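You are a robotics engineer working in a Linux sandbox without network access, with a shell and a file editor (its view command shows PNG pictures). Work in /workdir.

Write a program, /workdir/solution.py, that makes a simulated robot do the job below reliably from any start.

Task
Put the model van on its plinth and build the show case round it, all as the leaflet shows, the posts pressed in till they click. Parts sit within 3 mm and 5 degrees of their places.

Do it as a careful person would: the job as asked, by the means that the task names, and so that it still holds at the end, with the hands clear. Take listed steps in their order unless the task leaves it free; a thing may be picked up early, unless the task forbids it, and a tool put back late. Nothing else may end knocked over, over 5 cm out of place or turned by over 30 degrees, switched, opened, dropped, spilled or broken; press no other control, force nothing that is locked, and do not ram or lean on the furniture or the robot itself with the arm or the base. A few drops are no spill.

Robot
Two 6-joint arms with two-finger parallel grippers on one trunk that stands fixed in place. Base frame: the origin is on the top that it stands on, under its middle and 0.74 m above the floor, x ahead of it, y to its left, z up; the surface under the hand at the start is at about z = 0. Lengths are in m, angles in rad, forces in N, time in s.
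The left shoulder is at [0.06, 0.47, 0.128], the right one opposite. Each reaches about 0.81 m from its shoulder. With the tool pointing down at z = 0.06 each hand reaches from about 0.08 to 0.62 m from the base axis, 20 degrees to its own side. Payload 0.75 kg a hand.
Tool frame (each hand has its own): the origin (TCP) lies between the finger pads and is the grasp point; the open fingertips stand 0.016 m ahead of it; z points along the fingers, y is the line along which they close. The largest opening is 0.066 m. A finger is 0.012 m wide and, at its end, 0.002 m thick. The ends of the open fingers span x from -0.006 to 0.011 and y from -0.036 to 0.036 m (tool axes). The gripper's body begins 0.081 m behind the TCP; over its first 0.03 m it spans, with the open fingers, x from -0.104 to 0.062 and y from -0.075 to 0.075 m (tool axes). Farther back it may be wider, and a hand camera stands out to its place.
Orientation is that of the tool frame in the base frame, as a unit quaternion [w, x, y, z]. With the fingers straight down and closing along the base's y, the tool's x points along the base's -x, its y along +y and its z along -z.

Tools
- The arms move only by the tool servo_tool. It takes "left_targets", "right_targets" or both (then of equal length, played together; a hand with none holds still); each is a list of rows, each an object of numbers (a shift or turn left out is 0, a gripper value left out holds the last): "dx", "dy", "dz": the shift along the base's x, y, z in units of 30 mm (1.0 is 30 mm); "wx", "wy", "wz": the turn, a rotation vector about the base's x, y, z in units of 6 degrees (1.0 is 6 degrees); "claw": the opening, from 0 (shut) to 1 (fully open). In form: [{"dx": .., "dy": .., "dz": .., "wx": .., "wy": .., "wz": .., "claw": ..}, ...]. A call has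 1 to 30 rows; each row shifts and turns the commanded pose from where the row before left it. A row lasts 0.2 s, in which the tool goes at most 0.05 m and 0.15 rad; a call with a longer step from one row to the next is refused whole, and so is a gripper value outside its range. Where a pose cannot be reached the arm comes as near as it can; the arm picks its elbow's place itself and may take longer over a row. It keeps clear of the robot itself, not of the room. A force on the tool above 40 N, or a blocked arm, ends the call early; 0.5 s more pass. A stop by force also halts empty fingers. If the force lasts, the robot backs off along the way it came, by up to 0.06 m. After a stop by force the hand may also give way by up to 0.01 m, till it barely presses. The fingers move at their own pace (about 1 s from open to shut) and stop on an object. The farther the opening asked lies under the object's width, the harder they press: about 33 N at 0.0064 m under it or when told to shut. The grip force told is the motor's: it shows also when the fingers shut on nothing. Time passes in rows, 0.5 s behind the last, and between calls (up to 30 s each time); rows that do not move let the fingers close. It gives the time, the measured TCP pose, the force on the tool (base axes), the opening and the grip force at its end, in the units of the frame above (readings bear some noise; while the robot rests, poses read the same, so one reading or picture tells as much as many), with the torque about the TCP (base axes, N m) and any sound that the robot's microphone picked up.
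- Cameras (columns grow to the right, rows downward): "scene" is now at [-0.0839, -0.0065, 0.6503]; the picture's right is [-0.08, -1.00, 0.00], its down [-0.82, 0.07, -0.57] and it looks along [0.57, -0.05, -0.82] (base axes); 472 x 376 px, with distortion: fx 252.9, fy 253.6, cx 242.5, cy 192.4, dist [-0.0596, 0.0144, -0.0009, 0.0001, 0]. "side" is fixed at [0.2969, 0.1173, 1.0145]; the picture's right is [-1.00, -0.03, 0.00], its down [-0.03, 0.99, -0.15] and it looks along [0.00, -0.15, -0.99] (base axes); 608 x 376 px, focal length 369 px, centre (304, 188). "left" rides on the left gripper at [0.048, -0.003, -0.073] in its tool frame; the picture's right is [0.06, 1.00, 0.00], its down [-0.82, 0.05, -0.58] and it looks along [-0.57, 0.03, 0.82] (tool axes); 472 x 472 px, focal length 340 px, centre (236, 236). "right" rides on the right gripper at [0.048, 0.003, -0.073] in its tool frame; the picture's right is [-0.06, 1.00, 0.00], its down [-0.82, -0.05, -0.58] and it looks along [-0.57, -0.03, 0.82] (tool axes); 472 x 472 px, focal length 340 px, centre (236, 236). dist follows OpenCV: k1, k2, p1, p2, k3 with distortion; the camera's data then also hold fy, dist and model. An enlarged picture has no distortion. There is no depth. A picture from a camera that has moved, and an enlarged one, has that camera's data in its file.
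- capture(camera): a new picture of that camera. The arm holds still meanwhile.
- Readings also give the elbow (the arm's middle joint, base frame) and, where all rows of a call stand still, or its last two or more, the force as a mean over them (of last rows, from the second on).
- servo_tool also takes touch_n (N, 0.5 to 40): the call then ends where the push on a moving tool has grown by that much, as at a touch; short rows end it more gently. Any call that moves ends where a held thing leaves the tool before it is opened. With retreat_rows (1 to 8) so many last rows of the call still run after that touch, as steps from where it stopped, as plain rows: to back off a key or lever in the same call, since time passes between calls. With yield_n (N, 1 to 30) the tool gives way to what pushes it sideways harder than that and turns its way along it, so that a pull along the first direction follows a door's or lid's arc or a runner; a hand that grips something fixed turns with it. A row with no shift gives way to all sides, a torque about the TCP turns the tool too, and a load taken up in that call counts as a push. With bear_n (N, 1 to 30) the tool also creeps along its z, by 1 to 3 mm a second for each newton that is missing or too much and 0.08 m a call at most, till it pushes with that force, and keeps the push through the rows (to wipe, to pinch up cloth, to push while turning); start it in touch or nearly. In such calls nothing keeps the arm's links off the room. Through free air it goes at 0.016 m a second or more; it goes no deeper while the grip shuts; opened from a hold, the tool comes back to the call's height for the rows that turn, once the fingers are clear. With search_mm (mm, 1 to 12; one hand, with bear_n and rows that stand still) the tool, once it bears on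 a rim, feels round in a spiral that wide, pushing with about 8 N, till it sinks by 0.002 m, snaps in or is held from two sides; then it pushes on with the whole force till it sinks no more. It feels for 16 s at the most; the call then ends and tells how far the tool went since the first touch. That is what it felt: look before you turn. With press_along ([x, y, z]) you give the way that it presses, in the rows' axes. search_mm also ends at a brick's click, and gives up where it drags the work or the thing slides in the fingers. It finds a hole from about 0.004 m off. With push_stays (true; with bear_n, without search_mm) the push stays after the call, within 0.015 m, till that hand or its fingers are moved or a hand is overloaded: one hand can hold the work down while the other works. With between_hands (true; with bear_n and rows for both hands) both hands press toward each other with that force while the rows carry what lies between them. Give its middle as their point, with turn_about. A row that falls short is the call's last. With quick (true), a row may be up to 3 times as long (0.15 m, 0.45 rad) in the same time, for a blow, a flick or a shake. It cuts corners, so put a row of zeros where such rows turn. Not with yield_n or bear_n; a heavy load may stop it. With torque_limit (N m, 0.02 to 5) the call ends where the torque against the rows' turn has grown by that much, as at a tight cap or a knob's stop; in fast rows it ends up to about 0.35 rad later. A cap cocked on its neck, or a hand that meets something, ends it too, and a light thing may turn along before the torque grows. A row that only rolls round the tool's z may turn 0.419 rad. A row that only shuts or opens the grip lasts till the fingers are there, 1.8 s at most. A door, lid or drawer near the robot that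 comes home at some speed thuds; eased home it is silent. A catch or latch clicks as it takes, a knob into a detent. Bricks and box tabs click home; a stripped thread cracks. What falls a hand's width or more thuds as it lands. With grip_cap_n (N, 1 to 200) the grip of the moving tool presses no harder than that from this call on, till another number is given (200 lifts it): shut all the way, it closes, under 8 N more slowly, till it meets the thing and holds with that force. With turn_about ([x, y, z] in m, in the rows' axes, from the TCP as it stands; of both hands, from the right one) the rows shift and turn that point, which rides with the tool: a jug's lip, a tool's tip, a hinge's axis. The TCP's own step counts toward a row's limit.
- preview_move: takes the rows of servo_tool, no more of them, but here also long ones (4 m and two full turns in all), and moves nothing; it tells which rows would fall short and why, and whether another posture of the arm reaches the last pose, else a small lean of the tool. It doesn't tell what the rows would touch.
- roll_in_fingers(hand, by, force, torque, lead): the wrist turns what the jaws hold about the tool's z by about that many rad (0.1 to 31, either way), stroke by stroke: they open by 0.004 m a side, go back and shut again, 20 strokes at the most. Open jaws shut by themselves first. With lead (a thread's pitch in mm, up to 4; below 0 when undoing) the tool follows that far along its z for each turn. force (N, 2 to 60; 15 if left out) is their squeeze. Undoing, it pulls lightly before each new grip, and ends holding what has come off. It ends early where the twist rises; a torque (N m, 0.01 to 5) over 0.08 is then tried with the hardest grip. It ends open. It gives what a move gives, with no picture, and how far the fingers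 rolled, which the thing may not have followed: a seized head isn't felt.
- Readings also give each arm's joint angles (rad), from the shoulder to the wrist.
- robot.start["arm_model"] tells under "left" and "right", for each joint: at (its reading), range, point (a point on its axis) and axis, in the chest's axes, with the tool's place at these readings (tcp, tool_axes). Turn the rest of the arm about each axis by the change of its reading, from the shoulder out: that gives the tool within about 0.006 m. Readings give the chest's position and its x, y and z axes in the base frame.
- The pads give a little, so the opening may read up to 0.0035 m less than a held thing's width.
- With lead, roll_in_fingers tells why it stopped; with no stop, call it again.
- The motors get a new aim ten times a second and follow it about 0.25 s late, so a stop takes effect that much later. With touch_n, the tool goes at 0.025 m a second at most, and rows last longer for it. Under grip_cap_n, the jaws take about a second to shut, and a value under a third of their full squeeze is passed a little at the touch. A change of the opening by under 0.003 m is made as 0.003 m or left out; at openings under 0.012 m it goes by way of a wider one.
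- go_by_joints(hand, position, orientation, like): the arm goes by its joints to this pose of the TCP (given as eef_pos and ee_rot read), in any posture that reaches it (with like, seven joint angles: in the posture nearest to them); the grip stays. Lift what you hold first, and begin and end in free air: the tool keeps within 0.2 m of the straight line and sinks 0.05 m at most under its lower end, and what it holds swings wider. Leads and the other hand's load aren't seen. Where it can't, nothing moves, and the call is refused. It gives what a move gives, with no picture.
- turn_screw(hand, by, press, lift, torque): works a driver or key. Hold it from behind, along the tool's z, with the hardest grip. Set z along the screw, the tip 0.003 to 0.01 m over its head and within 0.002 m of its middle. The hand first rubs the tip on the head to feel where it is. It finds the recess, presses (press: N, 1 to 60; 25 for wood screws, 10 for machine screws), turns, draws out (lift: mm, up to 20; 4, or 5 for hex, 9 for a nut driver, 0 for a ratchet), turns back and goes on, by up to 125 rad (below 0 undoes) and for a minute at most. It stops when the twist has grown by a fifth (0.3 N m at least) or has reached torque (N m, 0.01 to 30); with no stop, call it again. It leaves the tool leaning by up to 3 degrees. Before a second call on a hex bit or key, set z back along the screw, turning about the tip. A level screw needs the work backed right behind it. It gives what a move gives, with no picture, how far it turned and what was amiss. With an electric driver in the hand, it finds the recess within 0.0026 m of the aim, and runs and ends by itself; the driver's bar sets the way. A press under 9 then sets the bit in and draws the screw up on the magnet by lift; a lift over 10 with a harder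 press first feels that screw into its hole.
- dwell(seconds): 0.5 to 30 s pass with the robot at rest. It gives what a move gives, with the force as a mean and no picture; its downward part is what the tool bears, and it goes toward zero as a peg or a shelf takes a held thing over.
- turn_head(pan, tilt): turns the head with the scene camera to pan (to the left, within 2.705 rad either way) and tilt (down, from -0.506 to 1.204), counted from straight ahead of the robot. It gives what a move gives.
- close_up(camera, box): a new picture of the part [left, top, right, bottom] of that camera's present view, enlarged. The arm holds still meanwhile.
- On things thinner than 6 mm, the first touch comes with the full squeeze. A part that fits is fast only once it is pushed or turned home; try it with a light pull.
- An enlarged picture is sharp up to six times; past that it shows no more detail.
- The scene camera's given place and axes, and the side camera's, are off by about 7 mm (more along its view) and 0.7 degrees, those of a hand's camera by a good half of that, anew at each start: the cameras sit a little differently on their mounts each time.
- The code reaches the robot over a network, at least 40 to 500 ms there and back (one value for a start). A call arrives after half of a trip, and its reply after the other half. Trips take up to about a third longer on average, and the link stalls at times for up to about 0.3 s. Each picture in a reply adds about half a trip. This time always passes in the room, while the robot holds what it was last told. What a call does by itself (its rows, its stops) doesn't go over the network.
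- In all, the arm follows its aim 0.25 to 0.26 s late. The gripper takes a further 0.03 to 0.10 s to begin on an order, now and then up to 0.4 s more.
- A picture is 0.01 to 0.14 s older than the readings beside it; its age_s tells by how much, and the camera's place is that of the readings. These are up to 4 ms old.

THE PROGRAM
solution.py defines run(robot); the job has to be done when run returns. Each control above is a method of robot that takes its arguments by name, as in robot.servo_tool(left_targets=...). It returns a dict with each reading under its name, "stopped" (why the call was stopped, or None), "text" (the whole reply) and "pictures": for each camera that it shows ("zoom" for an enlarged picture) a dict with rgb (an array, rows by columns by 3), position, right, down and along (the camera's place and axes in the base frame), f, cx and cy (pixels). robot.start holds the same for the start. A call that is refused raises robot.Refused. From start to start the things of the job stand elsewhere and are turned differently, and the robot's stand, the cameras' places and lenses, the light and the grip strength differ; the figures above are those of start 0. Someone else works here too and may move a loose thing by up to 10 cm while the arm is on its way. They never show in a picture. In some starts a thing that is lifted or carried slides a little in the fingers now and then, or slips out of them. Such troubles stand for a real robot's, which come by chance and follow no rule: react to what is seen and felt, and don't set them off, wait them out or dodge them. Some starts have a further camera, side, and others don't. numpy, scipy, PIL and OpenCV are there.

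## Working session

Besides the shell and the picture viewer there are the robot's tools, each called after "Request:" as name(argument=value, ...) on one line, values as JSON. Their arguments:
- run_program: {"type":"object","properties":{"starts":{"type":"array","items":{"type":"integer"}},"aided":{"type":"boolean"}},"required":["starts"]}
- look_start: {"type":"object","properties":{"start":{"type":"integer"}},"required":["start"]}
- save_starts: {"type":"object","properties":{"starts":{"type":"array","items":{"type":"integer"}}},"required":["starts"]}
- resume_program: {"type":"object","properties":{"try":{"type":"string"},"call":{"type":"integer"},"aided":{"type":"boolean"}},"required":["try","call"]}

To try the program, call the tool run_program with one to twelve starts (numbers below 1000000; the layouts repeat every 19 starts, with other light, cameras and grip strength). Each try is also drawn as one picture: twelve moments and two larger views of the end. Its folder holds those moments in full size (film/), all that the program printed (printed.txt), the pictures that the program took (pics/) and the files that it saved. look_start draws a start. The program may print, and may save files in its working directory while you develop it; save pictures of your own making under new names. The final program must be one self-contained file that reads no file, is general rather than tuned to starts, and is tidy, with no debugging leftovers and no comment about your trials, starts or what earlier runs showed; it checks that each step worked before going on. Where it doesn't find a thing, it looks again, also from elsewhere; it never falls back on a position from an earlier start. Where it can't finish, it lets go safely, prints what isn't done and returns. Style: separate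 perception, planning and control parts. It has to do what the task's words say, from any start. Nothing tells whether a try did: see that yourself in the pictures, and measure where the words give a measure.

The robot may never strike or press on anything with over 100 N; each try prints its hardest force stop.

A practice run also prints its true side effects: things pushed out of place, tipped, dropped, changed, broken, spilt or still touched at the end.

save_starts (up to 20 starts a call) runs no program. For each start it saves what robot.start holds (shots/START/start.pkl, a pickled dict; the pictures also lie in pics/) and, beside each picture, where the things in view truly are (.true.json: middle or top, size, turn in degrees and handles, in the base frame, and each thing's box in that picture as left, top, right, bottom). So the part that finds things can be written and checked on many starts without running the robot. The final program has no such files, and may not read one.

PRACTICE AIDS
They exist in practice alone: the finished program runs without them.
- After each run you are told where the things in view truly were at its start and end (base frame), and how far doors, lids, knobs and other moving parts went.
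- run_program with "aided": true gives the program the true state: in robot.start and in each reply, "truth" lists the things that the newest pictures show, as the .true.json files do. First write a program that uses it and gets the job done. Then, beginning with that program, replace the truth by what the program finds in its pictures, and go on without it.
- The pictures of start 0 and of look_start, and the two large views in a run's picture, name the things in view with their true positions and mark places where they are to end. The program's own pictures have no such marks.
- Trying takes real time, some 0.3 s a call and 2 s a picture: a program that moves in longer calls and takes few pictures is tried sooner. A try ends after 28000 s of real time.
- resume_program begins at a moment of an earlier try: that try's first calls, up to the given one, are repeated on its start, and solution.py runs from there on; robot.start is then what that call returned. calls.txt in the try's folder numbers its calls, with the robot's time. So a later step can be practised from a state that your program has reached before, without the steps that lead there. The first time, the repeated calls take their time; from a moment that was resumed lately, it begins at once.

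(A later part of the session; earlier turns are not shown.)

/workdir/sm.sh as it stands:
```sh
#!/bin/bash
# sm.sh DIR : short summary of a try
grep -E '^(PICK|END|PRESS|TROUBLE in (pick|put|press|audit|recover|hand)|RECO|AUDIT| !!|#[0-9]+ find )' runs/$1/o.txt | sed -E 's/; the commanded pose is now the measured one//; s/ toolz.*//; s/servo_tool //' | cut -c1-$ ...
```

Request:
run_program(starts=[7,9,10,11,12,13,14,15,16,17,18,2])

```text
start 7: the program ran to its end; ended at 920 s after 830 calls; force stops 0; side effects: none; picture: runs/022_start7/film.png
truly, at the start (base frame, m): model van middle [0.46, -0.07, 0.032], turned -87.0 degrees; long pane middle [0.368, -0.306, 0.04], turned -90.0 degrees; short pane middle [0.28, -0.248, 0.04], turned -90.0 degrees; long pane middle [0.453, -0.306, 0.04], turned -90.0 degrees; short pane middle [0.28, -0.37, 0.04], turned -90.0 degrees; case lid middle [0.263, 0.254, 0.023], turned -63.0 degrees; corner post middle [0.428, 0.241, 0.045], turned -90.0 degrees; corner post middle [0.428, 0.191, 0.045], turned -90.0 degrees; corner post middle [0.428, 0.141, 0.045], turned -90.0 degrees; corner post middle [0.428, 0.091, 0.045], turned -90.0 degrees; model plinth middle [0.338, -0.07, 0.018], turned -90.0 degrees; case board middle [0.358, -0.07, 0.011], turned -90.0 degrees; case leaflet middle [0.623, -0.067, 0.133], turned -90.0 degrees; orange t-shirt middle [0.531, -0.551, 0.044], its own corners (two of the hem, then the upper outer ends) [[0.523, -0.458, 0.003], [0.549, -0.562, 0.002], [0.402, -0.471, 0.012], [0.59, -0.483, 0.001]], the middle of its top edge [0.499, -0.662, 0.005], 12% lying open
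truly, at the end (base frame, m): model van middle [0.353, -0.235, 0.049], turned -80.0 degrees; long pane middle [0.397, -0.228, 0.059], turned -80.0 degrees; short pane middle [0.339, -0.157, 0.059], turned 10.0 degrees; long pane middle [0.308, -0.244, 0.059], turned -80.0 degrees; short pane middle [0.367, -0.315, 0.059], turned -170.0 degrees; case lid middle [0.251, 0.26, 0.02], turned -53.0 degrees; corner post middle [0.322, -0.323, 0.054], turned -80.0 degrees; corner post middle [0.295, -0.165, 0.054], turned -81.0 degrees; corner post middle [0.384, -0.15, 0.054], turned -80.0 degrees; corner post middle [0.411, -0.308, 0.054], turned -81.0 degrees; polishing cloth middle [0.315, 0.457, 0.019], its own corners [[0.46, 0.417, 0.001], [0.338, 0.406, 0.001], [0.221, 0.558, 0.018], [0.314, 0.42, 0.042]], 23% lying open; model plinth middle [0.353, -0.237, 0.018], turned -80.0 degrees; orange t-shirt middle [0.535, -0.575, 0.043], its own corners (two of the hem, then the upper outer ends) [[0.516, -0.521, 0.004], [0.554, -0.577, 0.002], [0.407, -0.548, 0.011], [0.588, -0.484, 0.001]], the middle of its top edge [0.512, -0.685, 0.003], 12% lying open; case board middle [0.372, -0.175, 0.011], turned -91.0 degrees
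lid: it is lost from sight; looking again
lid: it is lost from sight; looking again
lid: it is lost from sight; looking again
lid: it is lost from sight; looking again
lid: it is lost from sight; looking again
lid: it is lost from sight; looking again
Giving up: the lid couldn't be set.
Not done: lid.

start 9: the program ran to its end; ended at 1114 s after 1019 calls; force stops 0; side effects: none; picture: runs/022_start9/film.png
truly, at the start (base frame, m): model van middle [0.453, -0.019, 0.032], turned 73.0 degrees; long pane middle [0.368, -0.206, 0.04], turned -90.0 degrees; short pane middle [0.28, -0.148, 0.04], turned -90.0 degrees; long pane middle [0.453, -0.206, 0.04], turned -90.0 degrees; short pane middle [0.28, -0.27, 0.04], turned -90.0 degrees; case lid middle [0.268, 0.227, 0.023], turned 5.0 degrees; corner post middle [0.428, 0.341, 0.045], turned -90.0 degrees; corner post middle [0.428, 0.291, 0.045], turned -90.0 degrees; corner post middle [0.428, 0.241, 0.045], turned -90.0 degrees; corner post middle [0.428, 0.191, 0.045], turned -90.0 degrees; model plinth middle [0.338, 0.03, 0.018], turned -90.0 degrees; case board middle [0.358, 0.03, 0.011], turned -90.0 degrees; case leaflet middle [0.633, 0.03, 0.133], turned -90.0 degrees; polishing cloth middle [0.315, 0.557, 0.019], its own corners [[0.46, 0.517, 0.001], [0.338, 0.506, 0.001], [0.221, 0.658, 0.018], [0.314, 0.52, 0.042]], 23% lying open
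truly, at the end (base frame, m): model van middle [0.336, 0.03, 0.049], turned -90.0 degrees; long pane middle [0.291, 0.03, 0.059], turned -90.0 degrees; short pane middle [0.336, 0.11, 0.059], turned 0.0 degrees; long pane middle [0.38, 0.029, 0.059], turned -90.0 degrees; short pane middle [0.336, -0.05, 0.059], turned 180.0 degrees; case lid middle [0.336, 0.03, 0.099], turned 90.0 degrees; corner post middle [0.381, 0.11, 0.054], turned -89.0 degrees; corner post middle [0.291, 0.11, 0.054], turned -89.0 degrees; corner post middle [0.291, -0.05, 0.054], turned -90.0 degrees; corner post middle [0.381, -0.05, 0.054], turned -90.0 degrees; polishing cloth middle [0.315, 0.557, 0.019], its own corners [[0.46, 0.517, 0.001], [0.338, 0.506, 0.001], [0.221, 0.658, 0.018], [0.314, 0.52, 0.042]], 23% lying open; orange t-shirt middle [0.531, -0.451, 0.044], its own corners (two of the hem, then the upper outer ends) [[0.523, -0.358, 0.003], [0.549, -0.462, 0.002], [0.402, -0.371, 0.012], [0.59, -0.383, 0.001]], the middle of its top edge [0.499, -0.562, 0.005], 12% lying open
The show case is built.

start 10: the program ran to its end; ended at 239 s after 160 calls; force stops 0; side effects: none; picture: runs/022_start10/film.png
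truly, at the start (base frame, m): model van middle [0.442, -0.074, 0.032], turned -82.0 degrees; long pane middle [0.368, -0.256, 0.04], turned -90.0 degrees; short pane middle [0.28, -0.198, 0.04], turned -90.0 degrees; long pane middle [0.453, -0.256, 0.04], turned -90.0 degrees; short pane middle [0.28, -0.32, 0.04], turned -90.0 degrees; case lid middle [0.229, 0.248, 0.023], turned 45.0 degrees; corner post middle [0.428, 0.291, 0.045], turned -90.0 degrees; corner post middle [0.428, 0.241, 0.045], turned -90.0 degrees; corner post middle [0.428, 0.191, 0.045], turned -90.0 degrees; corner post middle [0.428, 0.141, 0.045], turned -90.0 degrees; model plinth middle [0.338, -0.02, 0.018], turned -90.0 degrees; case board middle [0.358, -0.02, 0.011], turned -90.0 degrees; case leaflet middle [0.631, -0.054, 0.133], turned -90.0 degrees; orange t-shirt middle [0.531, -0.502, 0.044], its own corners (two of the hem, then the upper outer ends) [[0.523, -0.408, 0.003], [0.549, -0.512, 0.002], [0.402, -0.421, 0.012], [0.59, -0.433, 0.001]], the middle of its top edge [0.499, -0.612, 0.005], 12% lying open; polishing cloth middle [0.315, 0.507, 0.019], its own corners [[0.46, 0.467, 0.001], [0.338, 0.456, 0.001], [0.221, 0.608, 0.018], [0.314, 0.469, 0.042]], 23% lying open
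truly, at the end (base frame, m): model van middle [0.339, -0.019, 0.049], turned -90.0 degrees; long pane middle [0.368, -0.256, 0.04], turned -90.0 degrees; short pane middle [0.28, -0.198, 0.04], turned -90.0 degrees; long pane middle [0.453, -0.256, 0.04], turned -90.0 degrees; short pane middle [0.28, -0.32, 0.04], turned -90.0 degrees; case lid middle [0.228, 0.248, 0.023], turned 45.0 degrees; corner post middle [0.427, 0.291, 0.045], turned -90.0 degrees; corner post middle [0.427, 0.241, 0.045], turned -90.0 degrees; corner post middle [0.427, 0.191, 0.045], turned -90.0 degrees; corner post middle [0.427, 0.141, 0.045], turned -90.0 degrees; polishing cloth middle [0.315, 0.507, 0.019], its own corners [[0.46, 0.467, 0.001], [0.338, 0.456, 0.001], [0.221, 0.608, 0.018], [0.314, 0.469, 0.042]], 23% lying open; orange t-shirt middle [0.531, -0.502, 0.044], its own corners (two of the hem, then the upper outer ends) [[0.523, -0.408, 0.003], [0.549, -0.512, 0.002], [0.402, -0.421, 0.012], [0.59, -0.433, 0.001]], the middle of its top edge [0.499, -0.612, 0.005], 12% lying open; model plinth middle [0.338, -0.02, 0.018], turned -90.0 degrees; case board middle [0.358, -0.02, 0.011], turned -90.0 degrees
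back right post: it is lost from sight; looking again
back right post: it is lost from sight; looking again
back right post: it is lost from sight; looking again
back right post: it is lost from sight; looking again
back right post: it is lost from sight; looking again
back right post: it is lost from sight; looking again
Giving up: the back right post couldn't be set.
Not done: back right post, front right post, back left post, front left post, back pane, left pane, right pane, front pane, lid.

start 11: the program ran to its end; ended at 849 s after 781 calls; force stops 0; side effects: none; picture: runs/022_start11/film.png
truly, at the start (base frame, m): model van middle [0.46, -0.02, 0.032], turned -87.0 degrees; long pane middle [0.368, -0.256, 0.04], turned -90.0 degrees; short pane middle [0.28, -0.198, 0.04], turned -90.0 degrees; long pane middle [0.453, -0.256, 0.04], turned -90.0 degrees; short pane middle [0.28, -0.32, 0.04], turned -90.0 degrees; case lid middle [0.236, 0.192, 0.023], turned -131.0 degrees; corner post middle [0.428, 0.291, 0.045], turned -90.0 degrees; corner post middle [0.428, 0.241, 0.045], turned -90.0 degrees; corner post middle [0.428, 0.191, 0.045], turned -90.0 degrees; corner post middle [0.428, 0.141, 0.045], turned -90.0 degrees; model plinth middle [0.338, -0.02, 0.018], turned -90.0 degrees; case board middle [0.358, -0.02, 0.011], turned -90.0 degrees; case leaflet middle [0.624, -0.13, 0.133], turned -92.0 degrees; polishing cloth middle [0.315, 0.507, 0.019], its own corners [[0.46, 0.467, 0.001], [0.338, 0.456, 0.001], [0.221, 0.608, 0.018], [0.314, 0.469, 0.042]], 23% lying open
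truly, at the end (base frame, m): model van middle [0.336, -0.019, 0.049], turned -90.0 degrees; long pane middle [0.381, -0.02, 0.059], turned -90.0 degrees; short pane middle [0.337, -0.099, 0.059], turned -180.0 degrees; long pane middle [0.292, -0.019, 0.059], turned -90.0 degrees; short pane middle [0.336, 0.06, 0.059], turned -179.0 degrees; case lid middle [0.337, -0.019, 0.099], turned -90.0 degrees; corner post middle [0.382, -0.1, 0.054], turned -90.0 degrees; corner post middle [0.292, 0.06, 0.054], turned -90.0 degrees; corner post middle [0.382, 0.06, 0.054], turned -90.0 degrees; corner post middle [0.292, -0.1, 0.054], turned -89.0 degrees; polishing cloth middle [0.315, 0.507, 0.019], its own corners [[0.46, 0.467, 0.001], [0.338, 0.456, 0.001], [0.221, 0.608, 0.018], [0.314, 0.469, 0.042]], 23% lying open; orange t-shirt middle [0.531, -0.502, 0.044], its own corners (two of the hem, then the upper outer ends) [[0.523, -0.408, 0.003], [0.549, -0.512, 0.002], [0.402, -0.421, 0.012], [0.59, -0.433, 0.001]], the middle of its top edge [0.499, -0.612, 0.005], 12% lying open; case leaflet middle [0.624, -0.13, 0.133], turned -92.0 degrees
The show case is built.

start 12: the program ran to its end; ended at 962 s after 774 calls; force stops 0; side effects: none; picture: runs/022_start12/film.png
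truly, at the start (base frame, m): model van middle [0.46, -0.07, 0.032], turned -87.0 degrees; long pane middle [0.368, -0.306, 0.04], turned -90.0 degrees; short pane middle [0.28, -0.248, 0.04], turned -90.0 degrees; long pane middle [0.453, -0.306, 0.04], turned -90.0 degrees; short pane middle [0.28, -0.37, 0.04], turned -90.0 degrees; case lid middle [0.244, 0.177, 0.023], turned 117.0 degrees; corner post middle [0.428, 0.241, 0.045], turned -90.0 degrees; corner post middle [0.428, 0.191, 0.045], turned -90.0 degrees; corner post middle [0.428, 0.141, 0.045], turned -90.0 degrees; corner post middle [0.428, 0.091, 0.045], turned -90.0 degrees; model plinth middle [0.338, -0.07, 0.018], turned -90.0 degrees; case board middle [0.358, -0.07, 0.011], turned -90.0 degrees; case leaflet middle [0.616, -0.053, 0.133], turned -90.0 degrees; polishing cloth middle [0.315, 0.457, 0.019], its own corners [[0.46, 0.417, 0.001], [0.338, 0.406, 0.001], [0.221, 0.558, 0.018], [0.314, 0.419, 0.042]], 23% lying open; orange t-shirt middle [0.531, -0.552, 0.044], its own corners (two of the hem, then the upper outer ends) [[0.523, -0.458, 0.003], [0.549, -0.562, 0.002], [0.402, -0.471, 0.012], [0.59, -0.483, 0.001]], the middle of its top edge [0.499, -0.662, 0.005], 12% lying open
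truly, at the end (base frame, m): model van middle [0.337, -0.069, 0.049], turned -90.0 degrees; long pane middle [0.382, -0.069, 0.059], turned -90.0 degrees; short pane middle [0.336, 0.01, 0.059], turned 0.0 degrees; long pane middle [0.293, -0.069, 0.059], turned -90.0 degrees; short pane middle [0.337, -0.149, 0.059], turned 180.0 degrees; case lid middle [0.337, -0.07, 0.099], turned 90.0 degrees; corner post middle [0.292, -0.149, 0.054], turned -90.0 degrees; corner post middle [0.292, 0.011, 0.054], turned -90.0 degrees; corner post middle [0.382, 0.011, 0.054], turned -90.0 degrees; corner post middle [0.382, -0.149, 0.054], turned -90.0 degrees; polishing cloth middle [0.315, 0.457, 0.019], its own corners [[0.46, 0.417, 0.001], [0.338, 0.406, 0.001], [0.221, 0.558, 0.018], [0.314, 0.419, 0.042]], 23% lying open; orange t-shirt middle [0.531, -0.552, 0.044], its own corners (two of the hem, then the upper outer ends) [[0.523, -0.458, 0.003], [0.549, -0.562, 0.002], [0.402, -0.471, 0.012], [0.59, -0.483, 0.001]], the middle of its top edge [0.499, -0.662, 0.005], 12% lying open; model plinth middle [0.337, -0.069, 0.018], turned -90.0 degrees
The show case is built.

start 13: the program ran to its end; ended at 991 s after 775 calls; force stops 0; side effects: none; picture: runs/022_start13/film.png
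truly, at the start (base frame, m): model van middle [0.46, -0.02, 0.032], turned -87.0 degrees; long pane middle [0.368, -0.256, 0.04], turned -90.0 degrees; short pane middle [0.28, -0.198, 0.04], turned -90.0 degrees; long pane middle [0.453, -0.256, 0.04], turned -90.0 degrees; short pane middle [0.28, -0.32, 0.04], turned -90.0 degrees; case lid middle [0.268, 0.256, 0.023], turned -90.0 degrees; corner post middle [0.428, 0.291, 0.045], turned -90.0 degrees; corner post middle [0.428, 0.241, 0.045], turned -90.0 degrees; corner post middle [0.428, 0.191, 0.045], turned -90.0 degrees; corner post middle [0.428, 0.141, 0.045], turned -90.0 degrees; model plinth middle [0.338, -0.02, 0.018], turned -90.0 degrees; case board middle [0.358, -0.02, 0.011], turned -90.0 degrees; case leaflet middle [0.625, -0.031, 0.133], turned -92.0 degrees; polishing cloth middle [0.315, 0.507, 0.019], its own corners [[0.46, 0.467, 0.001], [0.338, 0.456, 0.001], [0.221, 0.608, 0.018], [0.314, 0.47, 0.042]], 23% lying open
truly, at the end (base frame, m): model van middle [0.338, -0.02, 0.049], turned -90.0 degrees; long pane middle [0.383, -0.019, 0.059], turned -90.0 degrees; short pane middle [0.337, -0.099, 0.059], turned -180.0 degrees; long pane middle [0.292, -0.019, 0.059], turned -90.0 degrees; short pane middle [0.337, 0.061, 0.059], turned -179.0 degrees; case lid middle [0.338, -0.02, 0.099], turned -90.0 degrees; corner post middle [0.382, -0.1, 0.054], turned -90.0 degrees; corner post middle [0.382, 0.06, 0.054], turned -90.0 degrees; corner post middle [0.292, 0.06, 0.054], turned -90.0 degrees; corner post middle [0.292, -0.1, 0.054], turned -91.0 degrees; polishing cloth middle [0.315, 0.507, 0.019], its own corners [[0.46, 0.467, 0.001], [0.338, 0.456, 0.001], [0.221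, 0.608, 0.018], [0.314, 0.47, 0.042]], 23% lying open; orange t-shirt middle [0.531, -0.501, 0.044], its own corners (two of the hem, then the upper outer ends) [[0.523, -0.408, 0.003], [0.549, -0.512, 0.002], [0.402, -0.421, 0.012], [0.59, -0.433, 0.001]], the middle of its top edge [0.499, -0.612, 0.005], 12% lying open; model plinth middle [0.337, -0.02, 0.018], turned -90.0 degrees
The show case is built.

start 14: the program ran to its end; ended at 881 s after 807 calls; force stops 1, the hardest at 42 N; side effects: none; picture: runs/022_start14/film.png
truly, at the start (base frame, m): model van middle [0.46, -0.02, 0.032], turned -87.0 degrees; long pane middle [0.368, -0.256, 0.04], turned -90.0 degrees; short pane middle [0.28, -0.198, 0.04], turned -90.0 degrees; long pane middle [0.453, -0.256, 0.04], turned -90.0 degrees; short pane middle [0.28, -0.32, 0.04], turned -90.0 degrees; case lid middle [0.265, 0.233, 0.023], turned 148.0 degrees; corner post middle [0.428, 0.291, 0.045], turned -90.0 degrees; corner post middle [0.428, 0.241, 0.045], turned -90.0 degrees; corner post middle [0.428, 0.191, 0.045], turned -90.0 degrees; corner post middle [0.428, 0.141, 0.045], turned -90.0 degrees; model plinth middle [0.338, -0.02, 0.018], turned -90.0 degrees; case board middle [0.358, -0.02, 0.011], turned -90.0 degrees; case leaflet middle [0.633, -0.02, 0.133], turned -90.0 degrees; polishing cloth middle [0.315, 0.507, 0.019], its own corners [[0.46, 0.467, 0.001], [0.338, 0.456, 0.001], [0.221, 0.608, 0.018], [0.314, 0.469, 0.042]], 23% lying open
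truly, at the end (base frame, m): model van middle [0.337, -0.019, 0.049], turned -90.0 degrees; long pane middle [0.382, -0.019, 0.059], turned -90.0 degrees; short pane middle [0.337, -0.099, 0.059], turned -180.0 degrees; long pane middle [0.291, -0.019, 0.059], turned -90.0 degrees; short pane middle [0.336, 0.06, 0.059], turned -179.0 degrees; case lid middle [0.336, -0.02, 0.099], turned 90.0 degrees; corner post middle [0.382, -0.1, 0.054], turned -90.0 degrees; corner post middle [0.291, 0.06, 0.054], turned -90.0 degrees; corner post middle [0.381, 0.06, 0.054], turned -90.0 degrees; corner post middle [0.292, -0.1, 0.054], turned -89.0 degrees; polishing cloth middle [0.315, 0.507, 0.019], its own corners [[0.46, 0.467, 0.001], [0.338, 0.456, 0.001], [0.221, 0.608, 0.018], [0.314, 0.469, 0.042]], 23% lying open; orange t-shirt middle [0.531, -0.502, 0.044], its own corners (two of the hem, then the upper outer ends) [[0.523, -0.408, 0.003], [0.549, -0.512, 0.002], [0.402, -0.421, 0.012], [0.59, -0.433, 0.001]], the middle of its top edge [0.499, -0.612, 0.005], 12% lying open; model plinth middle [0.337, -0.02, 0.018], turned -90.0 degrees
van: it isn't where it was; looking again
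The show case is built.

start 15: the program ran to its end; ended at 1015 s after 828 calls; force stops 0; side effects: none; picture: runs/022_start15/film.png
truly, at the start (base frame, m): model van middle [0.46, -0.02, 0.032], turned -87.0 degrees; long pane middle [0.368, -0.256, 0.04], turned -90.0 degrees; short pane middle [0.28, -0.198, 0.04], turned -90.0 degrees; long pane middle [0.453, -0.256, 0.04], turned -90.0 degrees; short pane middle [0.28, -0.32, 0.04], turned -90.0 degrees; case lid middle [0.277, 0.195, 0.023], turned -86.0 degrees; corner post middle [0.428, 0.291, 0.045], turned -90.0 degrees; corner post middle [0.428, 0.241, 0.045], turned -90.0 degrees; corner post middle [0.428, 0.191, 0.045], turned -90.0 degrees; corner post middle [0.428, 0.141, 0.045], turned -90.0 degrees; model plinth middle [0.338, -0.02, 0.018], turned -90.0 degrees; case board middle [0.358, -0.02, 0.011], turned -90.0 degrees; case leaflet middle [0.63, -0.025, 0.133], turned -89.0 degrees; polishing cloth middle [0.315, 0.507, 0.019], its own corners [[0.46, 0.467, 0.001], [0.338, 0.456, 0.001], [0.221, 0.608, 0.018], [0.314, 0.469, 0.042]], 23% lying open
truly, at the end (base frame, m): model van middle [0.337, -0.02, 0.049], turned -90.0 degrees; long pane middle [0.38, -0.02, 0.059], turned -90.0 degrees; short pane middle [0.336, -0.1, 0.059], turned 180.0 degrees; long pane middle [0.29, -0.021, 0.059], turned -90.0 degrees; short pane middle [0.336, 0.06, 0.059], turned -179.0 degrees; case lid middle [0.336, -0.02, 0.099], turned -90.0 degrees; corner post middle [0.381, -0.1, 0.054], turned -90.0 degrees; corner post middle [0.38, 0.06, 0.054], turned -90.0 degrees; corner post middle [0.29, 0.06, 0.054], turned -90.0 degrees; corner post middle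 [0.291, -0.1, 0.054], turned -90.0 degrees; polishing cloth middle [0.315, 0.507, 0.019], its own corners [[0.46, 0.467, 0.001], [0.338, 0.456, 0.001], [0.221, 0.608, 0.018], [0.314, 0.469, 0.042]], 23% lying open; orange t-shirt middle [0.531, -0.502, 0.044], its own corners (two of the hem, then the upper outer ends) [[0.523, -0.408, 0.003], [0.549, -0.512, 0.002], [0.402, -0.421, 0.012], [0.59, -0.433, 0.001]], the middle of its top edge [0.499, -0.612, 0.005], 12% lying open; model plinth middle [0.336, -0.02, 0.018], turned -90.0 degrees
The show case is built.

start 16: the program ran to its end; ended at 22 s after 19 calls; force stops 0; side effects: none; picture: runs/022_start16/film.png
truly, at the start (base frame, m): model van middle [0.498, -0.003, 0.028], turned -92.0 degrees; long pane middle [0.368, -0.256, 0.04], turned -90.0 degrees; short pane middle [0.28, -0.198, 0.04], turned -90.0 degrees; long pane middle [0.453, -0.256, 0.04], turned -90.0 degrees; short pane middle [0.28, -0.32, 0.04], turned -90.0 degrees; case lid middle [0.306, 0.252, 0.023], turned 100.0 degrees; corner post middle [0.428, 0.291, 0.045], turned -90.0 degrees; corner post middle [0.428, 0.241, 0.045], turned -90.0 degrees; corner post middle [0.428, 0.191, 0.045], turned -90.0 degrees; corner post middle [0.428, 0.141, 0.045], turned -90.0 degrees; model plinth middle [0.338, -0.02, 0.018], turned -90.0 degrees; case board middle [0.358, -0.02, 0.011], turned -90.0 degrees; case leaflet middle [0.634, -0.011, 0.133], turned -90.0 degrees; orange t-shirt middle [0.531, -0.501, 0.044], its own corners (two of the hem, then the upper outer ends) [[0.523, -0.408, 0.003], [0.549, -0.512, 0.002], [0.402, -0.421, 0.012], [0.59, -0.433, 0.001]], the middle of its top edge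 [0.499, -0.612, 0.005], 12% lying open; polishing cloth middle [0.315, 0.507, 0.019], its own corners [[0.46, 0.467, 0.001], [0.338, 0.456, 0.001], [0.221, 0.608, 0.018], [0.314, 0.47, 0.042]], 23% lying open
truly, at the end (base frame, m): model van middle [0.498, -0.003, 0.028], turned -92.0 degrees; long pane middle [0.368, -0.256, 0.04], turned -90.0 degrees; short pane middle [0.28, -0.198, 0.04], turned -90.0 degrees; long pane middle [0.453, -0.256, 0.04], turned -90.0 degrees; short pane middle [0.28, -0.32, 0.04], turned -90.0 degrees; case lid middle [0.306, 0.252, 0.023], turned 100.0 degrees; corner post middle [0.428, 0.291, 0.045], turned -90.0 degrees; corner post middle [0.428, 0.241, 0.045], turned -90.0 degrees; corner post middle [0.428, 0.191, 0.045], turned -90.0 degrees; corner post middle [0.428, 0.141, 0.045], turned -90.0 degrees; polishing cloth middle [0.315, 0.507, 0.019], its own corners [[0.46, 0.467, 0.001], [0.338, 0.456, 0.001], [0.221, 0.608, 0.018], [0.314, 0.47, 0.042]], 23% lying open; orange t-shirt middle [0.531, -0.501, 0.044], its own corners (two of the hem, then the upper outer ends) [[0.523, -0.408, 0.003], [0.549, -0.512, 0.002], [0.402, -0.421, 0.012], [0.59, -0.433, 0.001]], the middle of its top edge [0.499, -0.612, 0.005], 12% lying open; model plinth middle [0.338, -0.02, 0.018], turned -90.0 degrees; case board middle [0.358, -0.02, 0.011], turned -90.0 degrees
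van: no hand can bring it to its place; looking again
van: no hand can bring it to its place; looking again
van: no hand can bring it to its place; looking again
van: no hand can bring it to its place; looking again
van: no hand can bring it to its place; looking again
van: no hand can bring it to its place; looking again
Giving up: the van couldn't be set.
Not done: van, back right post, front right post, back left post, front left post, back pane, left pane, right pane, front pane, lid.

start 17: the program ran to its end; ended at 1106 s after 911 calls; force stops 0; side effects: none; picture: runs/022_start17/film.png
truly, at the start (base frame, m): model van middle [0.462, -0.038, 0.032], turned 63.0 degrees; long pane middle [0.368, -0.256, 0.04], turned -90.0 degrees; short pane middle [0.28, -0.198, 0.04], turned -90.0 degrees; long pane middle [0.453, -0.256, 0.04], turned -90.0 degrees; short pane middle [0.28, -0.32, 0.04], turned -90.0 degrees; case lid middle [0.26, 0.244, 0.023], turned 38.0 degrees; corner post middle [0.428, 0.291, 0.045], turned -90.0 degrees; corner post middle [0.428, 0.241, 0.045], turned -90.0 degrees; corner post middle [0.428, 0.191, 0.045], turned -90.0 degrees; corner post middle [0.428, 0.141, 0.045], turned -90.0 degrees; model plinth middle [0.338, -0.02, 0.018], turned -90.0 degrees; case board middle [0.358, -0.02, 0.011], turned -90.0 degrees; case leaflet middle [0.631, 0.009, 0.133], turned -91.0 degrees; orange t-shirt middle [0.531, -0.502, 0.044], its own corners (two of the hem, then the upper outer ends) [[0.523, -0.408, 0.003], [0.549, -0.512, 0.002], [0.402, -0.421, 0.012], [0.59, -0.433, 0.001]], the middle of its top edge [0.499, -0.612, 0.005], 12% lying open; polishing cloth middle [0.315, 0.507, 0.019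], its own corners [[0.46, 0.467, 0.001], [0.338, 0.456, 0.001], [0.221, 0.608, 0.018], [0.314, 0.469, 0.042]], 23% lying open
truly, at the end (base frame, m): model van middle [0.337, -0.021, 0.049], turned -90.0 degrees; long pane middle [0.381, -0.019, 0.059], turned -90.0 degrees; short pane middle [0.337, -0.099, 0.059], turned 180.0 degrees; long pane middle [0.291, -0.02, 0.059], turned -90.0 degrees; short pane middle [0.337, 0.06, 0.059], turned -180.0 degrees; case lid middle [0.337, -0.02, 0.099], turned 90.0 degrees; corner post middle [0.381, -0.1, 0.054], turned -91.0 degrees; corner post middle [0.292, 0.06, 0.054], turned -90.0 degrees; corner post middle [0.382, 0.06, 0.054], turned -90.0 degrees; corner post middle [0.291, -0.1, 0.054], turned -90.0 degrees; polishing cloth middle [0.315, 0.507, 0.019], its own corners [[0.46, 0.467, 0.001], [0.338, 0.456, 0.001], [0.221, 0.608, 0.018], [0.314, 0.469, 0.042]], 23% lying open; orange t-shirt middle [0.531, -0.502, 0.044], its own corners (two of the hem, then the upper outer ends) [[0.523, -0.408, 0.003], [0.549, -0.512, 0.002], [0.402, -0.421, 0.012], [0.59, -0.433, 0.001]], the middle of its top edge [0.499, -0.612, 0.005], 12% lying open; model plinth middle [0.336, -0.02, 0.018], turned -90.0 degrees
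The show case is built.

start 18: the program ran to its end; ended at 1097 s after 821 calls; force stops 0; side effects: none; picture: runs/022_start18/film.png
truly, at the start (base frame, m): model van middle [0.48, -0.054, 0.032], turned -91.0 degrees; long pane middle [0.368, -0.256, 0.04], turned -90.0 degrees; short pane middle [0.28, -0.198, 0.04], turned -90.0 degrees; long pane middle [0.453, -0.256, 0.04], turned -90.0 degrees; short pane middle [0.28, -0.32, 0.04], turned -90.0 degrees; case lid middle [0.296, 0.252, 0.023], turned -105.0 degrees; corner post middle [0.428, 0.291, 0.045], turned -90.0 degrees; corner post middle [0.428, 0.241, 0.045], turned -90.0 degrees; corner post middle [0.428, 0.191, 0.045], turned -90.0 degrees; corner post middle [0.428, 0.141, 0.045], turned -90.0 degrees; model plinth middle [0.338, -0.02, 0.018], turned -90.0 degrees; case board middle [0.358, -0.02, 0.011], turned -90.0 degrees; case leaflet middle [0.633, -0.02, 0.133], turned -90.0 degrees; polishing cloth middle [0.315, 0.507, 0.019], its own corners [[0.46, 0.467, 0.001], [0.338, 0.456, 0.001], [0.221, 0.608, 0.018], [0.314, 0.47, 0.042]], 23% lying open; orange t-shirt middle [0.531, -0.501, 0.044], its own corners (two of the hem, then the upper outer ends) [[0.523, -0.408, 0.003], [0.549, -0.512, 0.002], [0.402, -0.421, 0.012], [0.59, -0.433, 0.001]], the middle of its top edge [0.499, -0.612, 0.005], 12% lying open
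truly, at the end (base frame, m): model van middle [0.338, -0.02, 0.049], turned -90.0 degrees; long pane middle [0.382, -0.02, 0.059], turned -90.0 degrees; short pane middle [0.337, -0.099, 0.059], turned -180.0 degrees; long pane middle [0.292, -0.019, 0.059], turned -90.0 degrees; short pane middle [0.337, 0.061, 0.059], turned -180.0 degrees; case lid middle [0.338, -0.019, 0.099], turned -90.0 degrees; corner post middle [0.383, -0.099, 0.054], turned -90.0 degrees; corner post middle [0.382, 0.061, 0.054], turned -89.0 degrees; corner post middle [0.292, 0.06, 0.054], turned -90.0 degrees; corner post middle [0.293, -0.1, 0.054], turned -90.0 degrees; polishing cloth middle [0.315, 0.507, 0.019], its own corners [[0.46, 0.467, 0.001], [0.338, 0.456, 0.001], [0.221, 0.608, 0.018], [0.314, 0.47, 0.042]], 23% lying open; orange t-shirt middle [0.531, -0.501, 0.044], its own corners (two of the hem, then the upper outer ends) [[0.523, -0.408, 0.003], [0.549, -0.512, 0.002], [0.402, -0.421, 0.012], [0.59, -0.433, 0.001]], the middle of its top edge [0.499, -0.612, 0.005], 12% lying open; model plinth middle [0.337, -0.019, 0.018], turned -90.0 degrees
The show case is built.

start 2: the program ran to its end; ended at 940 s after 833 calls; force stops 0; side effects: none; picture: runs/022_start2/film.png
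truly, at the start (base frame, m): model van middle [0.45, -0.109, 0.032], turned -89.0 degrees; long pane middle [0.368, -0.306, 0.04], turned -90.0 degrees; short pane middle [0.28, -0.248, 0.04], turned -90.0 degrees; long pane middle [0.453, -0.306, 0.04], turned -90.0 degrees; short pane middle [0.28, -0.37, 0.04], turned -90.0 degrees; case lid middle [0.31, 0.225, 0.023], turned 59.0 degrees; corner post middle [0.428, 0.241, 0.045], turned -90.0 degrees; corner post middle [0.428, 0.191, 0.045], turned -90.0 degrees; corner post middle [0.428, 0.141, 0.045], turned -90.0 degrees; corner post middle [0.428, 0.091, 0.045], turned -90.0 degrees; model plinth middle [0.338, -0.07, 0.018], turned -90.0 degrees; case board middle [0.358, -0.07, 0.011], turned -90.0 degrees; case leaflet middle [0.634, -0.09, 0.133], turned -90.0 degrees; orange t-shirt middle [0.531, -0.551, 0.044], its own corners (two of the hem, then the upper outer ends) [[0.523, -0.458, 0.003], [0.549, -0.562, 0.002], [0.402, -0.471, 0.012], [0.59, -0.483, 0.001]], the middle of its top edge [0.499, -0.662, 0.005], 12% lying open
truly, at the end (base frame, m): model van middle [0.337, -0.071, 0.049], turned -91.0 degrees; long pane middle [0.381, -0.072, 0.059], turned -91.0 degrees; short pane middle [0.338, 0.009, 0.059], turned -1.0 degrees; long pane middle [0.291, -0.069, 0.059], turned -91.0 degrees; short pane middle [0.334, -0.151, 0.059], turned 178.0 degrees; case lid middle [0.336, -0.071, 0.099], turned 89.0 degrees; corner post middle [0.289, -0.15, 0.054], turned -92.0 degrees; corner post middle [0.293, 0.01, 0.054], turned -91.0 degrees; corner post middle [0.383, 0.008, 0.054], turned -91.0 degrees; corner post middle [0.379, -0.152, 0.054], turned -91.0 degrees; polishing cloth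 middle [0.315, 0.457, 0.019], its own corners [[0.46, 0.417, 0.001], [0.338, 0.406, 0.001], [0.221, 0.558, 0.018], [0.314, 0.42, 0.042]], 23% lying open; orange t-shirt middle [0.531, -0.551, 0.044], its own corners (two of the hem, then the upper outer ends) [[0.523, -0.458, 0.003], [0.549, -0.562, 0.002], [0.402, -0.471, 0.012], [0.59, -0.483, 0.001]], the middle of its top edge [0.499, -0.662, 0.005], 12% lying open; model plinth middle [0.336, -0.071, 0.018], turned -91.0 degrees
The show case is built.
```

```bash
cd /workdir; ./sm.sh 022_start7 150 | tail -32; echo ------; ./sm.sh 022_start10 | head -14; echo -----; ./sm.sh 022_start14 | grep -v -E '^(PICK|END|PRESS|AUDIT)'
```

```text
PRESS back left post
 !! t=370 None ['heard: snap']
END back left post True t=374 [0.4 0.1 0.3 -0.1 -0.1 0.2]
PICK post left cost 0.1 from [90 261 9]
END front left post False t=428 [-0.2 0.5 0.5 0.3 -0.1 0.2]
PRESS front left post
 !! t=464 None ['heard: snap']
END front left post True t=468 [-0.1 0.3 0.4 0.3 0 0]
AUDIT
PICK long pane right cost 0.4 from [30 -236 9]
END back pane True t=542 [0.2 -0.1 0.1 0 -0.3 0.1]
PICK short pane right cost 1.2 from [-58 -178 9]
END left pane True t=622 [0.1 -0.1 0.5 -0.4 0 0.4]
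PICK short pane right cost 0.7 from [-58 -300 9]
END right pane True t=700 [0 0 0.5 -0.2 -0.1 -0.1]
PICK long pane right cost 0.1 from [115 -236 9]
END front pane True t=773 [-0.1 0 0.3 0 -0.3 0]
AUDIT
PICK lid left cost 1.5 from [-75 324 9]
TROUBLE in put it is lost from sight
RECOVER
TROUBLE in put it is lost from sight
RECOVER
TROUBLE in put it is lost from sight
RECOVER
TROUBLE in put it is lost from sight
RECOVER
TROUBLE in put it is lost from sight
RECOVER
TROUBLE in put it is lost from sight
RECOVER
TROUBLE in put it is lost from sight
------
#3 find van True .86/246 .85/246 [103.72 -52.87 9.3 -0.05 -0.5 8.45] 0.8s
#4 find lid True .93/425 .92/427 [-109.82 267.55 9.89 0.16 0.02 134.79] 0.7s
PICK van right cost 0.3 from [104 -53 9]
END van True t=96 [1.1 0.3 0.1 -0.2 -0.2 0.1]
PICK post left cost 4.7 from [90 311 9]
TROUBLE in put it is lost from sight
RECOVER
TROUBLE in put it is lost from sight
RECOVER
TROUBLE in put it is lost from sight
RECOVER
TROUBLE in put it is lost from sight
RECOVER
TROUBLE in put it is lost from sight
-----
#3 find van True .78/135 .78/135 [124.08 0.77 4.61 -0.09 2.03 3.1] 0.7s
#4 find lid True .85/363 .85/363 [-74 252.63 9.95 0.27 0.07 58.57] 0.7s
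TROUBLE in pick it isn't where it was
RECOVER
#12 find van True .75/138 .75/138 [108.41 63.52 5.87 0.19 2.13 4.02] 0.8s
 !! t=192 None ['heard: snap']
 !! t=277 None ['heard: snap']
 !! t=292 stopped in row 1 (right hand): the force on the tool passed its limit at 42 N (the readings are from after the stop) []
 !! t=384 None ['heard: snap']
 !! t=468 None ['heard: snap']
```

View /workdir/runs/022_start7/film.png

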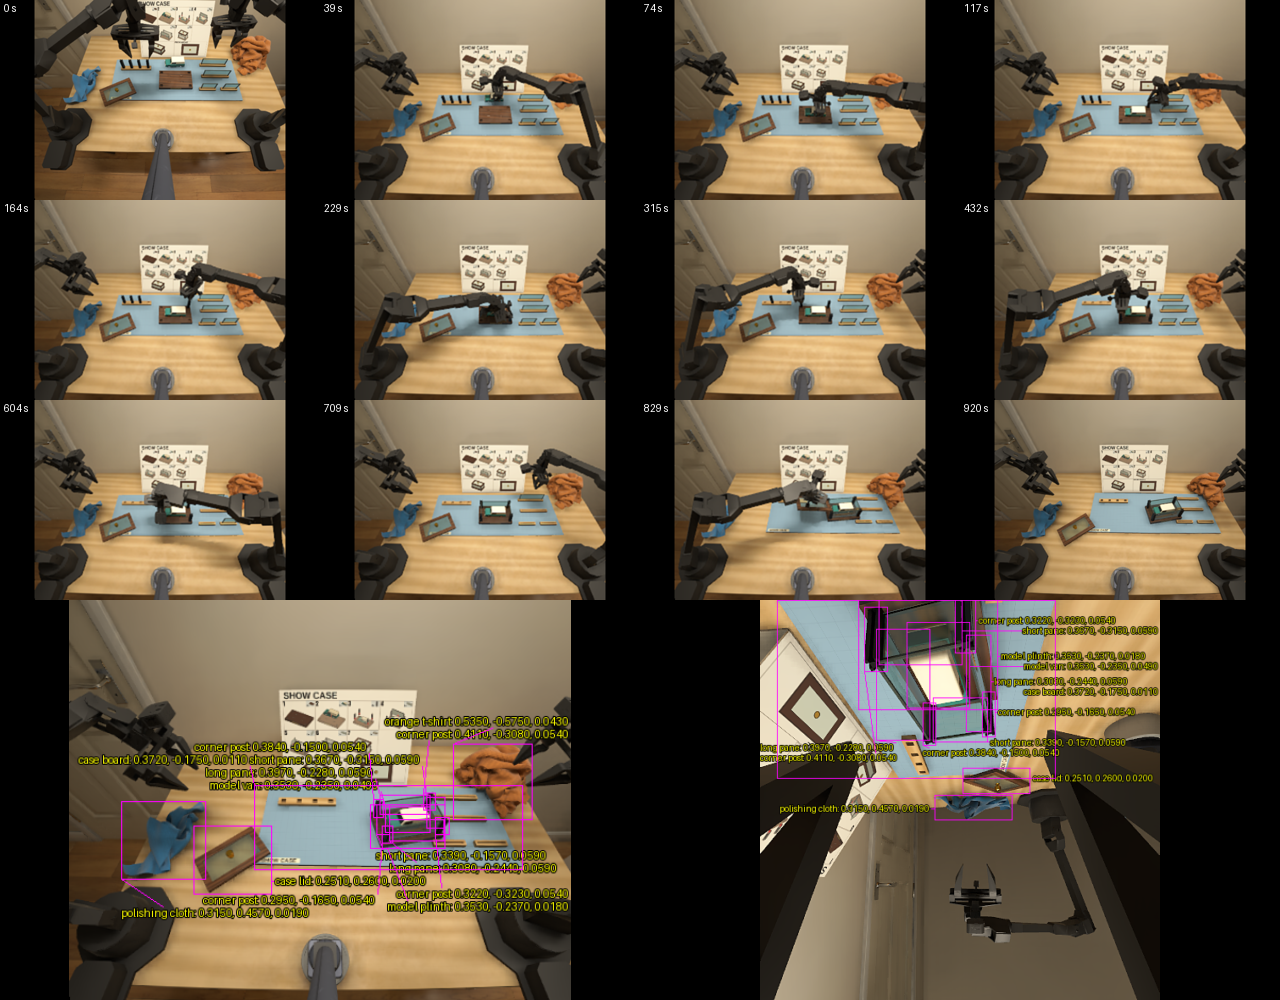

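```bash
cd /workdir && awk '/PICK lid/{p=1} p' runs/022_start7/o.txt | head -40 | cut -c1-190; ls runs/022_start7/film; tail -5 runs/022_start7/calls.txt
```

```text
PICK lid left cost 1.5 from [-75 324 9] toolz [0.43 -0.25 -0.87]
 c746 l n24 cmd[-89.1 -54.6 -159.7 28.6 -12.8 81.2] did[-89.3 -55.8 -155.7 6.4 4.5 87.3] F[0 -2 5] op39.6 
#85 look t=811 True [1.00/105 .86/330 .86/330 .86/330 .90/435] l[-0.3 -1 -0.5 0.2 0.1 0.1] part[-0.2 0.4 -0.1 0.1 -0.2 0]
 c749 l n4 cmd[26.3 0.1 -29.6 -1.3 -0.1 -0.3] did[24.8 -0.1 -29.1 -1.4 -0.2 -0.4] F[0 -2 6] op39.6 
#86 look t=814 True [1.00/102 .83/316 .86/316 .87/317 .89/418] l[-0.1 0 0.1 0 0.1 0] part[0.2 -0.2 -0.1 0.1 0 0.1]
 c752 l n1 cmd[0.9 -0.5 -7.9 0.2 0 0] did[0.1 -0.1 -7.3 0.1 0 0] F[0 -2 5] op39.6 
 c753 l n1 cmd[0.7 -0.5 -7.9 0.1 0 0] did[0.8 -0.8 -8.8 0.2 0.2 0.1] F[0 -1 5] op39.6 
 c754 l n1 cmd[0.1 0.2 -6.3 0 -0.2 0] did[0.9 0 -5.4 0.2 -0.2 -0.2] F[0 -2 5] op39.6 
 c755 l n1 cmd[-0.6 0.2 -4.5 -0.2 0 0.1] did[-0.5 -0.5 -3.9 -0.2 0.2 -0.1] F[0 -1 5] op39.6 
 c756 l n1 cmd[-0.2 0.6 -3.2 0 -0.1 0.2] did[-0.1 0.2 -2.9 0 0 0] F[0 -2 6] op39.6 
 c757 l n1 cmd[-0.1 0.4 -2.2 0 -0.2 0.2] did[1.1 1.2 -2.6 -0.3 -0.4 0.7] F[1 -2 4] op39.6 
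 c758 l n1 cmd[-1 -0.6 -2 0.3 0.2 -0.4] did[-1.2 -0.1 -2.6 0.4 0 -0.5] F[0 -1 5] op39.6 
 c759 l n1 cmd[0 -0.5 -2 0 0.2 0] did[-0.4 0 -2.6 0.3 0.2 0] F[0 0 4] op39.6 
 c760 l n2 cmd[0 0 0 0 0 0] did[-0.3 -1.1 -0.5 0 0.1 -0.4] F[0 -3 5] op17.8 
 c761 l n3 cmd[-0.3 0.1 27.8 0 0.1 0] did[-2.5 4.5 20.2 0.9 0.6 0] F[1 1 -10] op17.8 
 c762 l n1 cmd[2.4 -4.4 0 -1 -0.6 0] did[2.4 -3.6 3.2 -0.9 -0.7 0.2] F[-3 5 -0] op17.8 
 c763 l n18 cmd[74.3 -324.6 75.4 -0.4 1 -27.6] did[96.6 -312.8 68 0 0.8 -25] F[-9 27 -3] op18.2 off[21.9 11.9 15.7 0.5 0.4 2.5]
#87 look t=830 True [.18/381 .18/378 .20/401 .45/16 .21/397 .17/453 .32/445 .52/426 .42/414 .29/476 .31/918] l[-1.7 0.2 -1.4 0.2 0.2 -0.1] pl[-0.6 0.2 -0.1] part[6.8 -0.7 -5.9 0 17.6 -2.9] o
 c768 l n8 cmd[-20.3 -11.7 8.7 -8 -16.9 -5] did[-0.3 -4.9 0.6 -6.2 -16.7 -3.7] F[10 -8 2] op17.8 off[19.9 7.9 14.8 1.5 0.1 1.6]
 c769 l n3 cmd[-19.9 -7.1 8.3 -1.5 -0.1 -1.6] did[-22.8 -11 10.1 -0.9 -0.9 -2.6] F[5 3 2] op18.2 off[-2.4 -3.5 24.8 0.6 -0.9 -0.9]
 c770 l n1 cmd[2.8 3.8 0 -0.6 0.9 0.9] did[-6.6 -2.6 1 -0.8 0.9 -0.2] F[8 -9 2] op17.8 off[-9.4 -6.6 25.8 -0.3 0 -1.1]
 c771 l n2 cmd[9.3 6.4 0 0.3 0 1.1] did[-1.2 0.2 -1.1 -0.4 0.3 0.2] F[6 -12 1] op17.8 off[-10.7 -6.6 24.7 -0.7 0.2 -1]
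 c772 l n2 cmd[10.5 6.2 0 0.7 -0.2 1] did[-0.2 0.2 -0.4 -0.1 0.3 -0.1] F[6 -18 -1] op17.8 off[-11.1 -6.4 24.3 -0.8 0.6 -1]
 c773 l n2 cmd[8.6 4.8 -5.1 0.6 -0.4 0.8] did[0.1 0.2 -0.1 0 0 0] F[3 -13 0] op17.8 off[-11 -6.2 24.2 -0.8 0.6 -1]
 c774 l n2 cmd[8.5 4.7 -5.1 0.6 -0.4 0.8] did[9.9 6.2 -1.4 0.6 -1.2 0.8] F[2 -6 1] op17.8 off[-0.5 0.3 22.8 -0.2 -0.7 -0.3]
 c775 l n1 cmd[0.7 -0.3 -4.6 0.2 0.6 0.2] did[0.9 1.1 -1 0 0.4 0.3] F[-2 5 1] op17.8 off[0.2 1.3 21.8 -0.2 -0.3 0.1]
 c776 l n1 cmd[0 -1.2 -4.3 0.2 0.2 -0.1] did[0.7 0.8 -4.1 -0.2 0.6 0.5] F[-4 12 0] op17.8 off[0.5 2.1 17.7 -0.4 0.4 0.6]
 c777 l n1 cmd[-0.6 -1.8 -2.9 0.3 -0.3 -0.5] did[1.3 -0.6 -3.2 0.2 -0.1 0] F[-4 13 2] op17.8 off[1.9 1.6 14.5 -0.2 0.3 0.6]
 c778 l n1 cmd[-1.6 -1.4 -2 0.1 -0.2 -0.4] did[0.4 -0.1 -0.5 0 0 0] F[-3 9 5] op17.8 off[2.3 1.5 14 -0.2 0.3 0.6]
 c779 l n1 cmd[-1.9 -1.3 -2 0.1 -0.2 -0.4] did[1 -0.9 1.6 0.2 -1.2 -0.4] F[-2 5 8] op17.8 off[3.9 0.7 15.6 0.1 -0.9 0.1]
 c780 l n1 cmd[5 1.6 5.1 0 -0.7 0.5] did[0.1 -0.1 0.1 0 0 -0.1] F[-4 15 2] op17.8 off[4 0.6 15.7 0.1 -0.9 0]
#88 look t=849 False [.27/131 .26/131 .22/144 .00/0 .25/418 .12/461 .23/442 .38/197 .30/417 .25/339 .22/184] l[0.9 -0.2 1.4 -0.2 -0.1 0] pl[-0.6 0.2 -0.1] part[0 0 0 0 0 -0] off[5.1 0.3 17.2
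TROUBLE in put it is lost from sight
TROUBLE in install it is lost from sight
RECOVER
 c785 l n3 cmd[-0.1 0 27.9 0 0 0] did[-0.7 -0.9 8.9 2 0.1 -0.8] F[0 3 -8] op17.8 
 c786 l n2 cmd[0.7 1 19 -2 -0.1 0.8] did[0.2 -0.7 14.5 -1.2 0.2 0.5] F[2 -3 -8] op17.8 
 c787 l n3 cmd[-4.1 1.4 -17.6 -0.7 0.7 0.3] did[-0.1 1.6 -5.3 -1.8 0.2 1.1] F[5 -16 1] op17.8 off[4.3 -0.4 35.3 -1.1 -0.5 0.9]
#89 look t=858 False [.16/234 .17/235 .23/210 .00/0 .28/387 .23/448 .28/458 .37/485 .29/429 .27/449 .15/264] l[0 0 0 0 0 0] pl[-0.6 0.2 -0.1] part[0 0 0 0 0 -0] off[4.3 -0.3 35.1 -1.1 -0.5 0
TROUBLE in put it is lost from sight
00_0s.png
01_39s.png
02_74s.png
03_117s.png
04_164s.png
05_229s.png
06_315s.png
07_432s.png
08_604s.png
09_709s.png
10_829s.png
11_920s.png
826 907.6 s close_up
827 907.8 s close_up
828 912.2 s servo_tool
829 913.6 s servo_tool
830 919.7 s servo_tool
```

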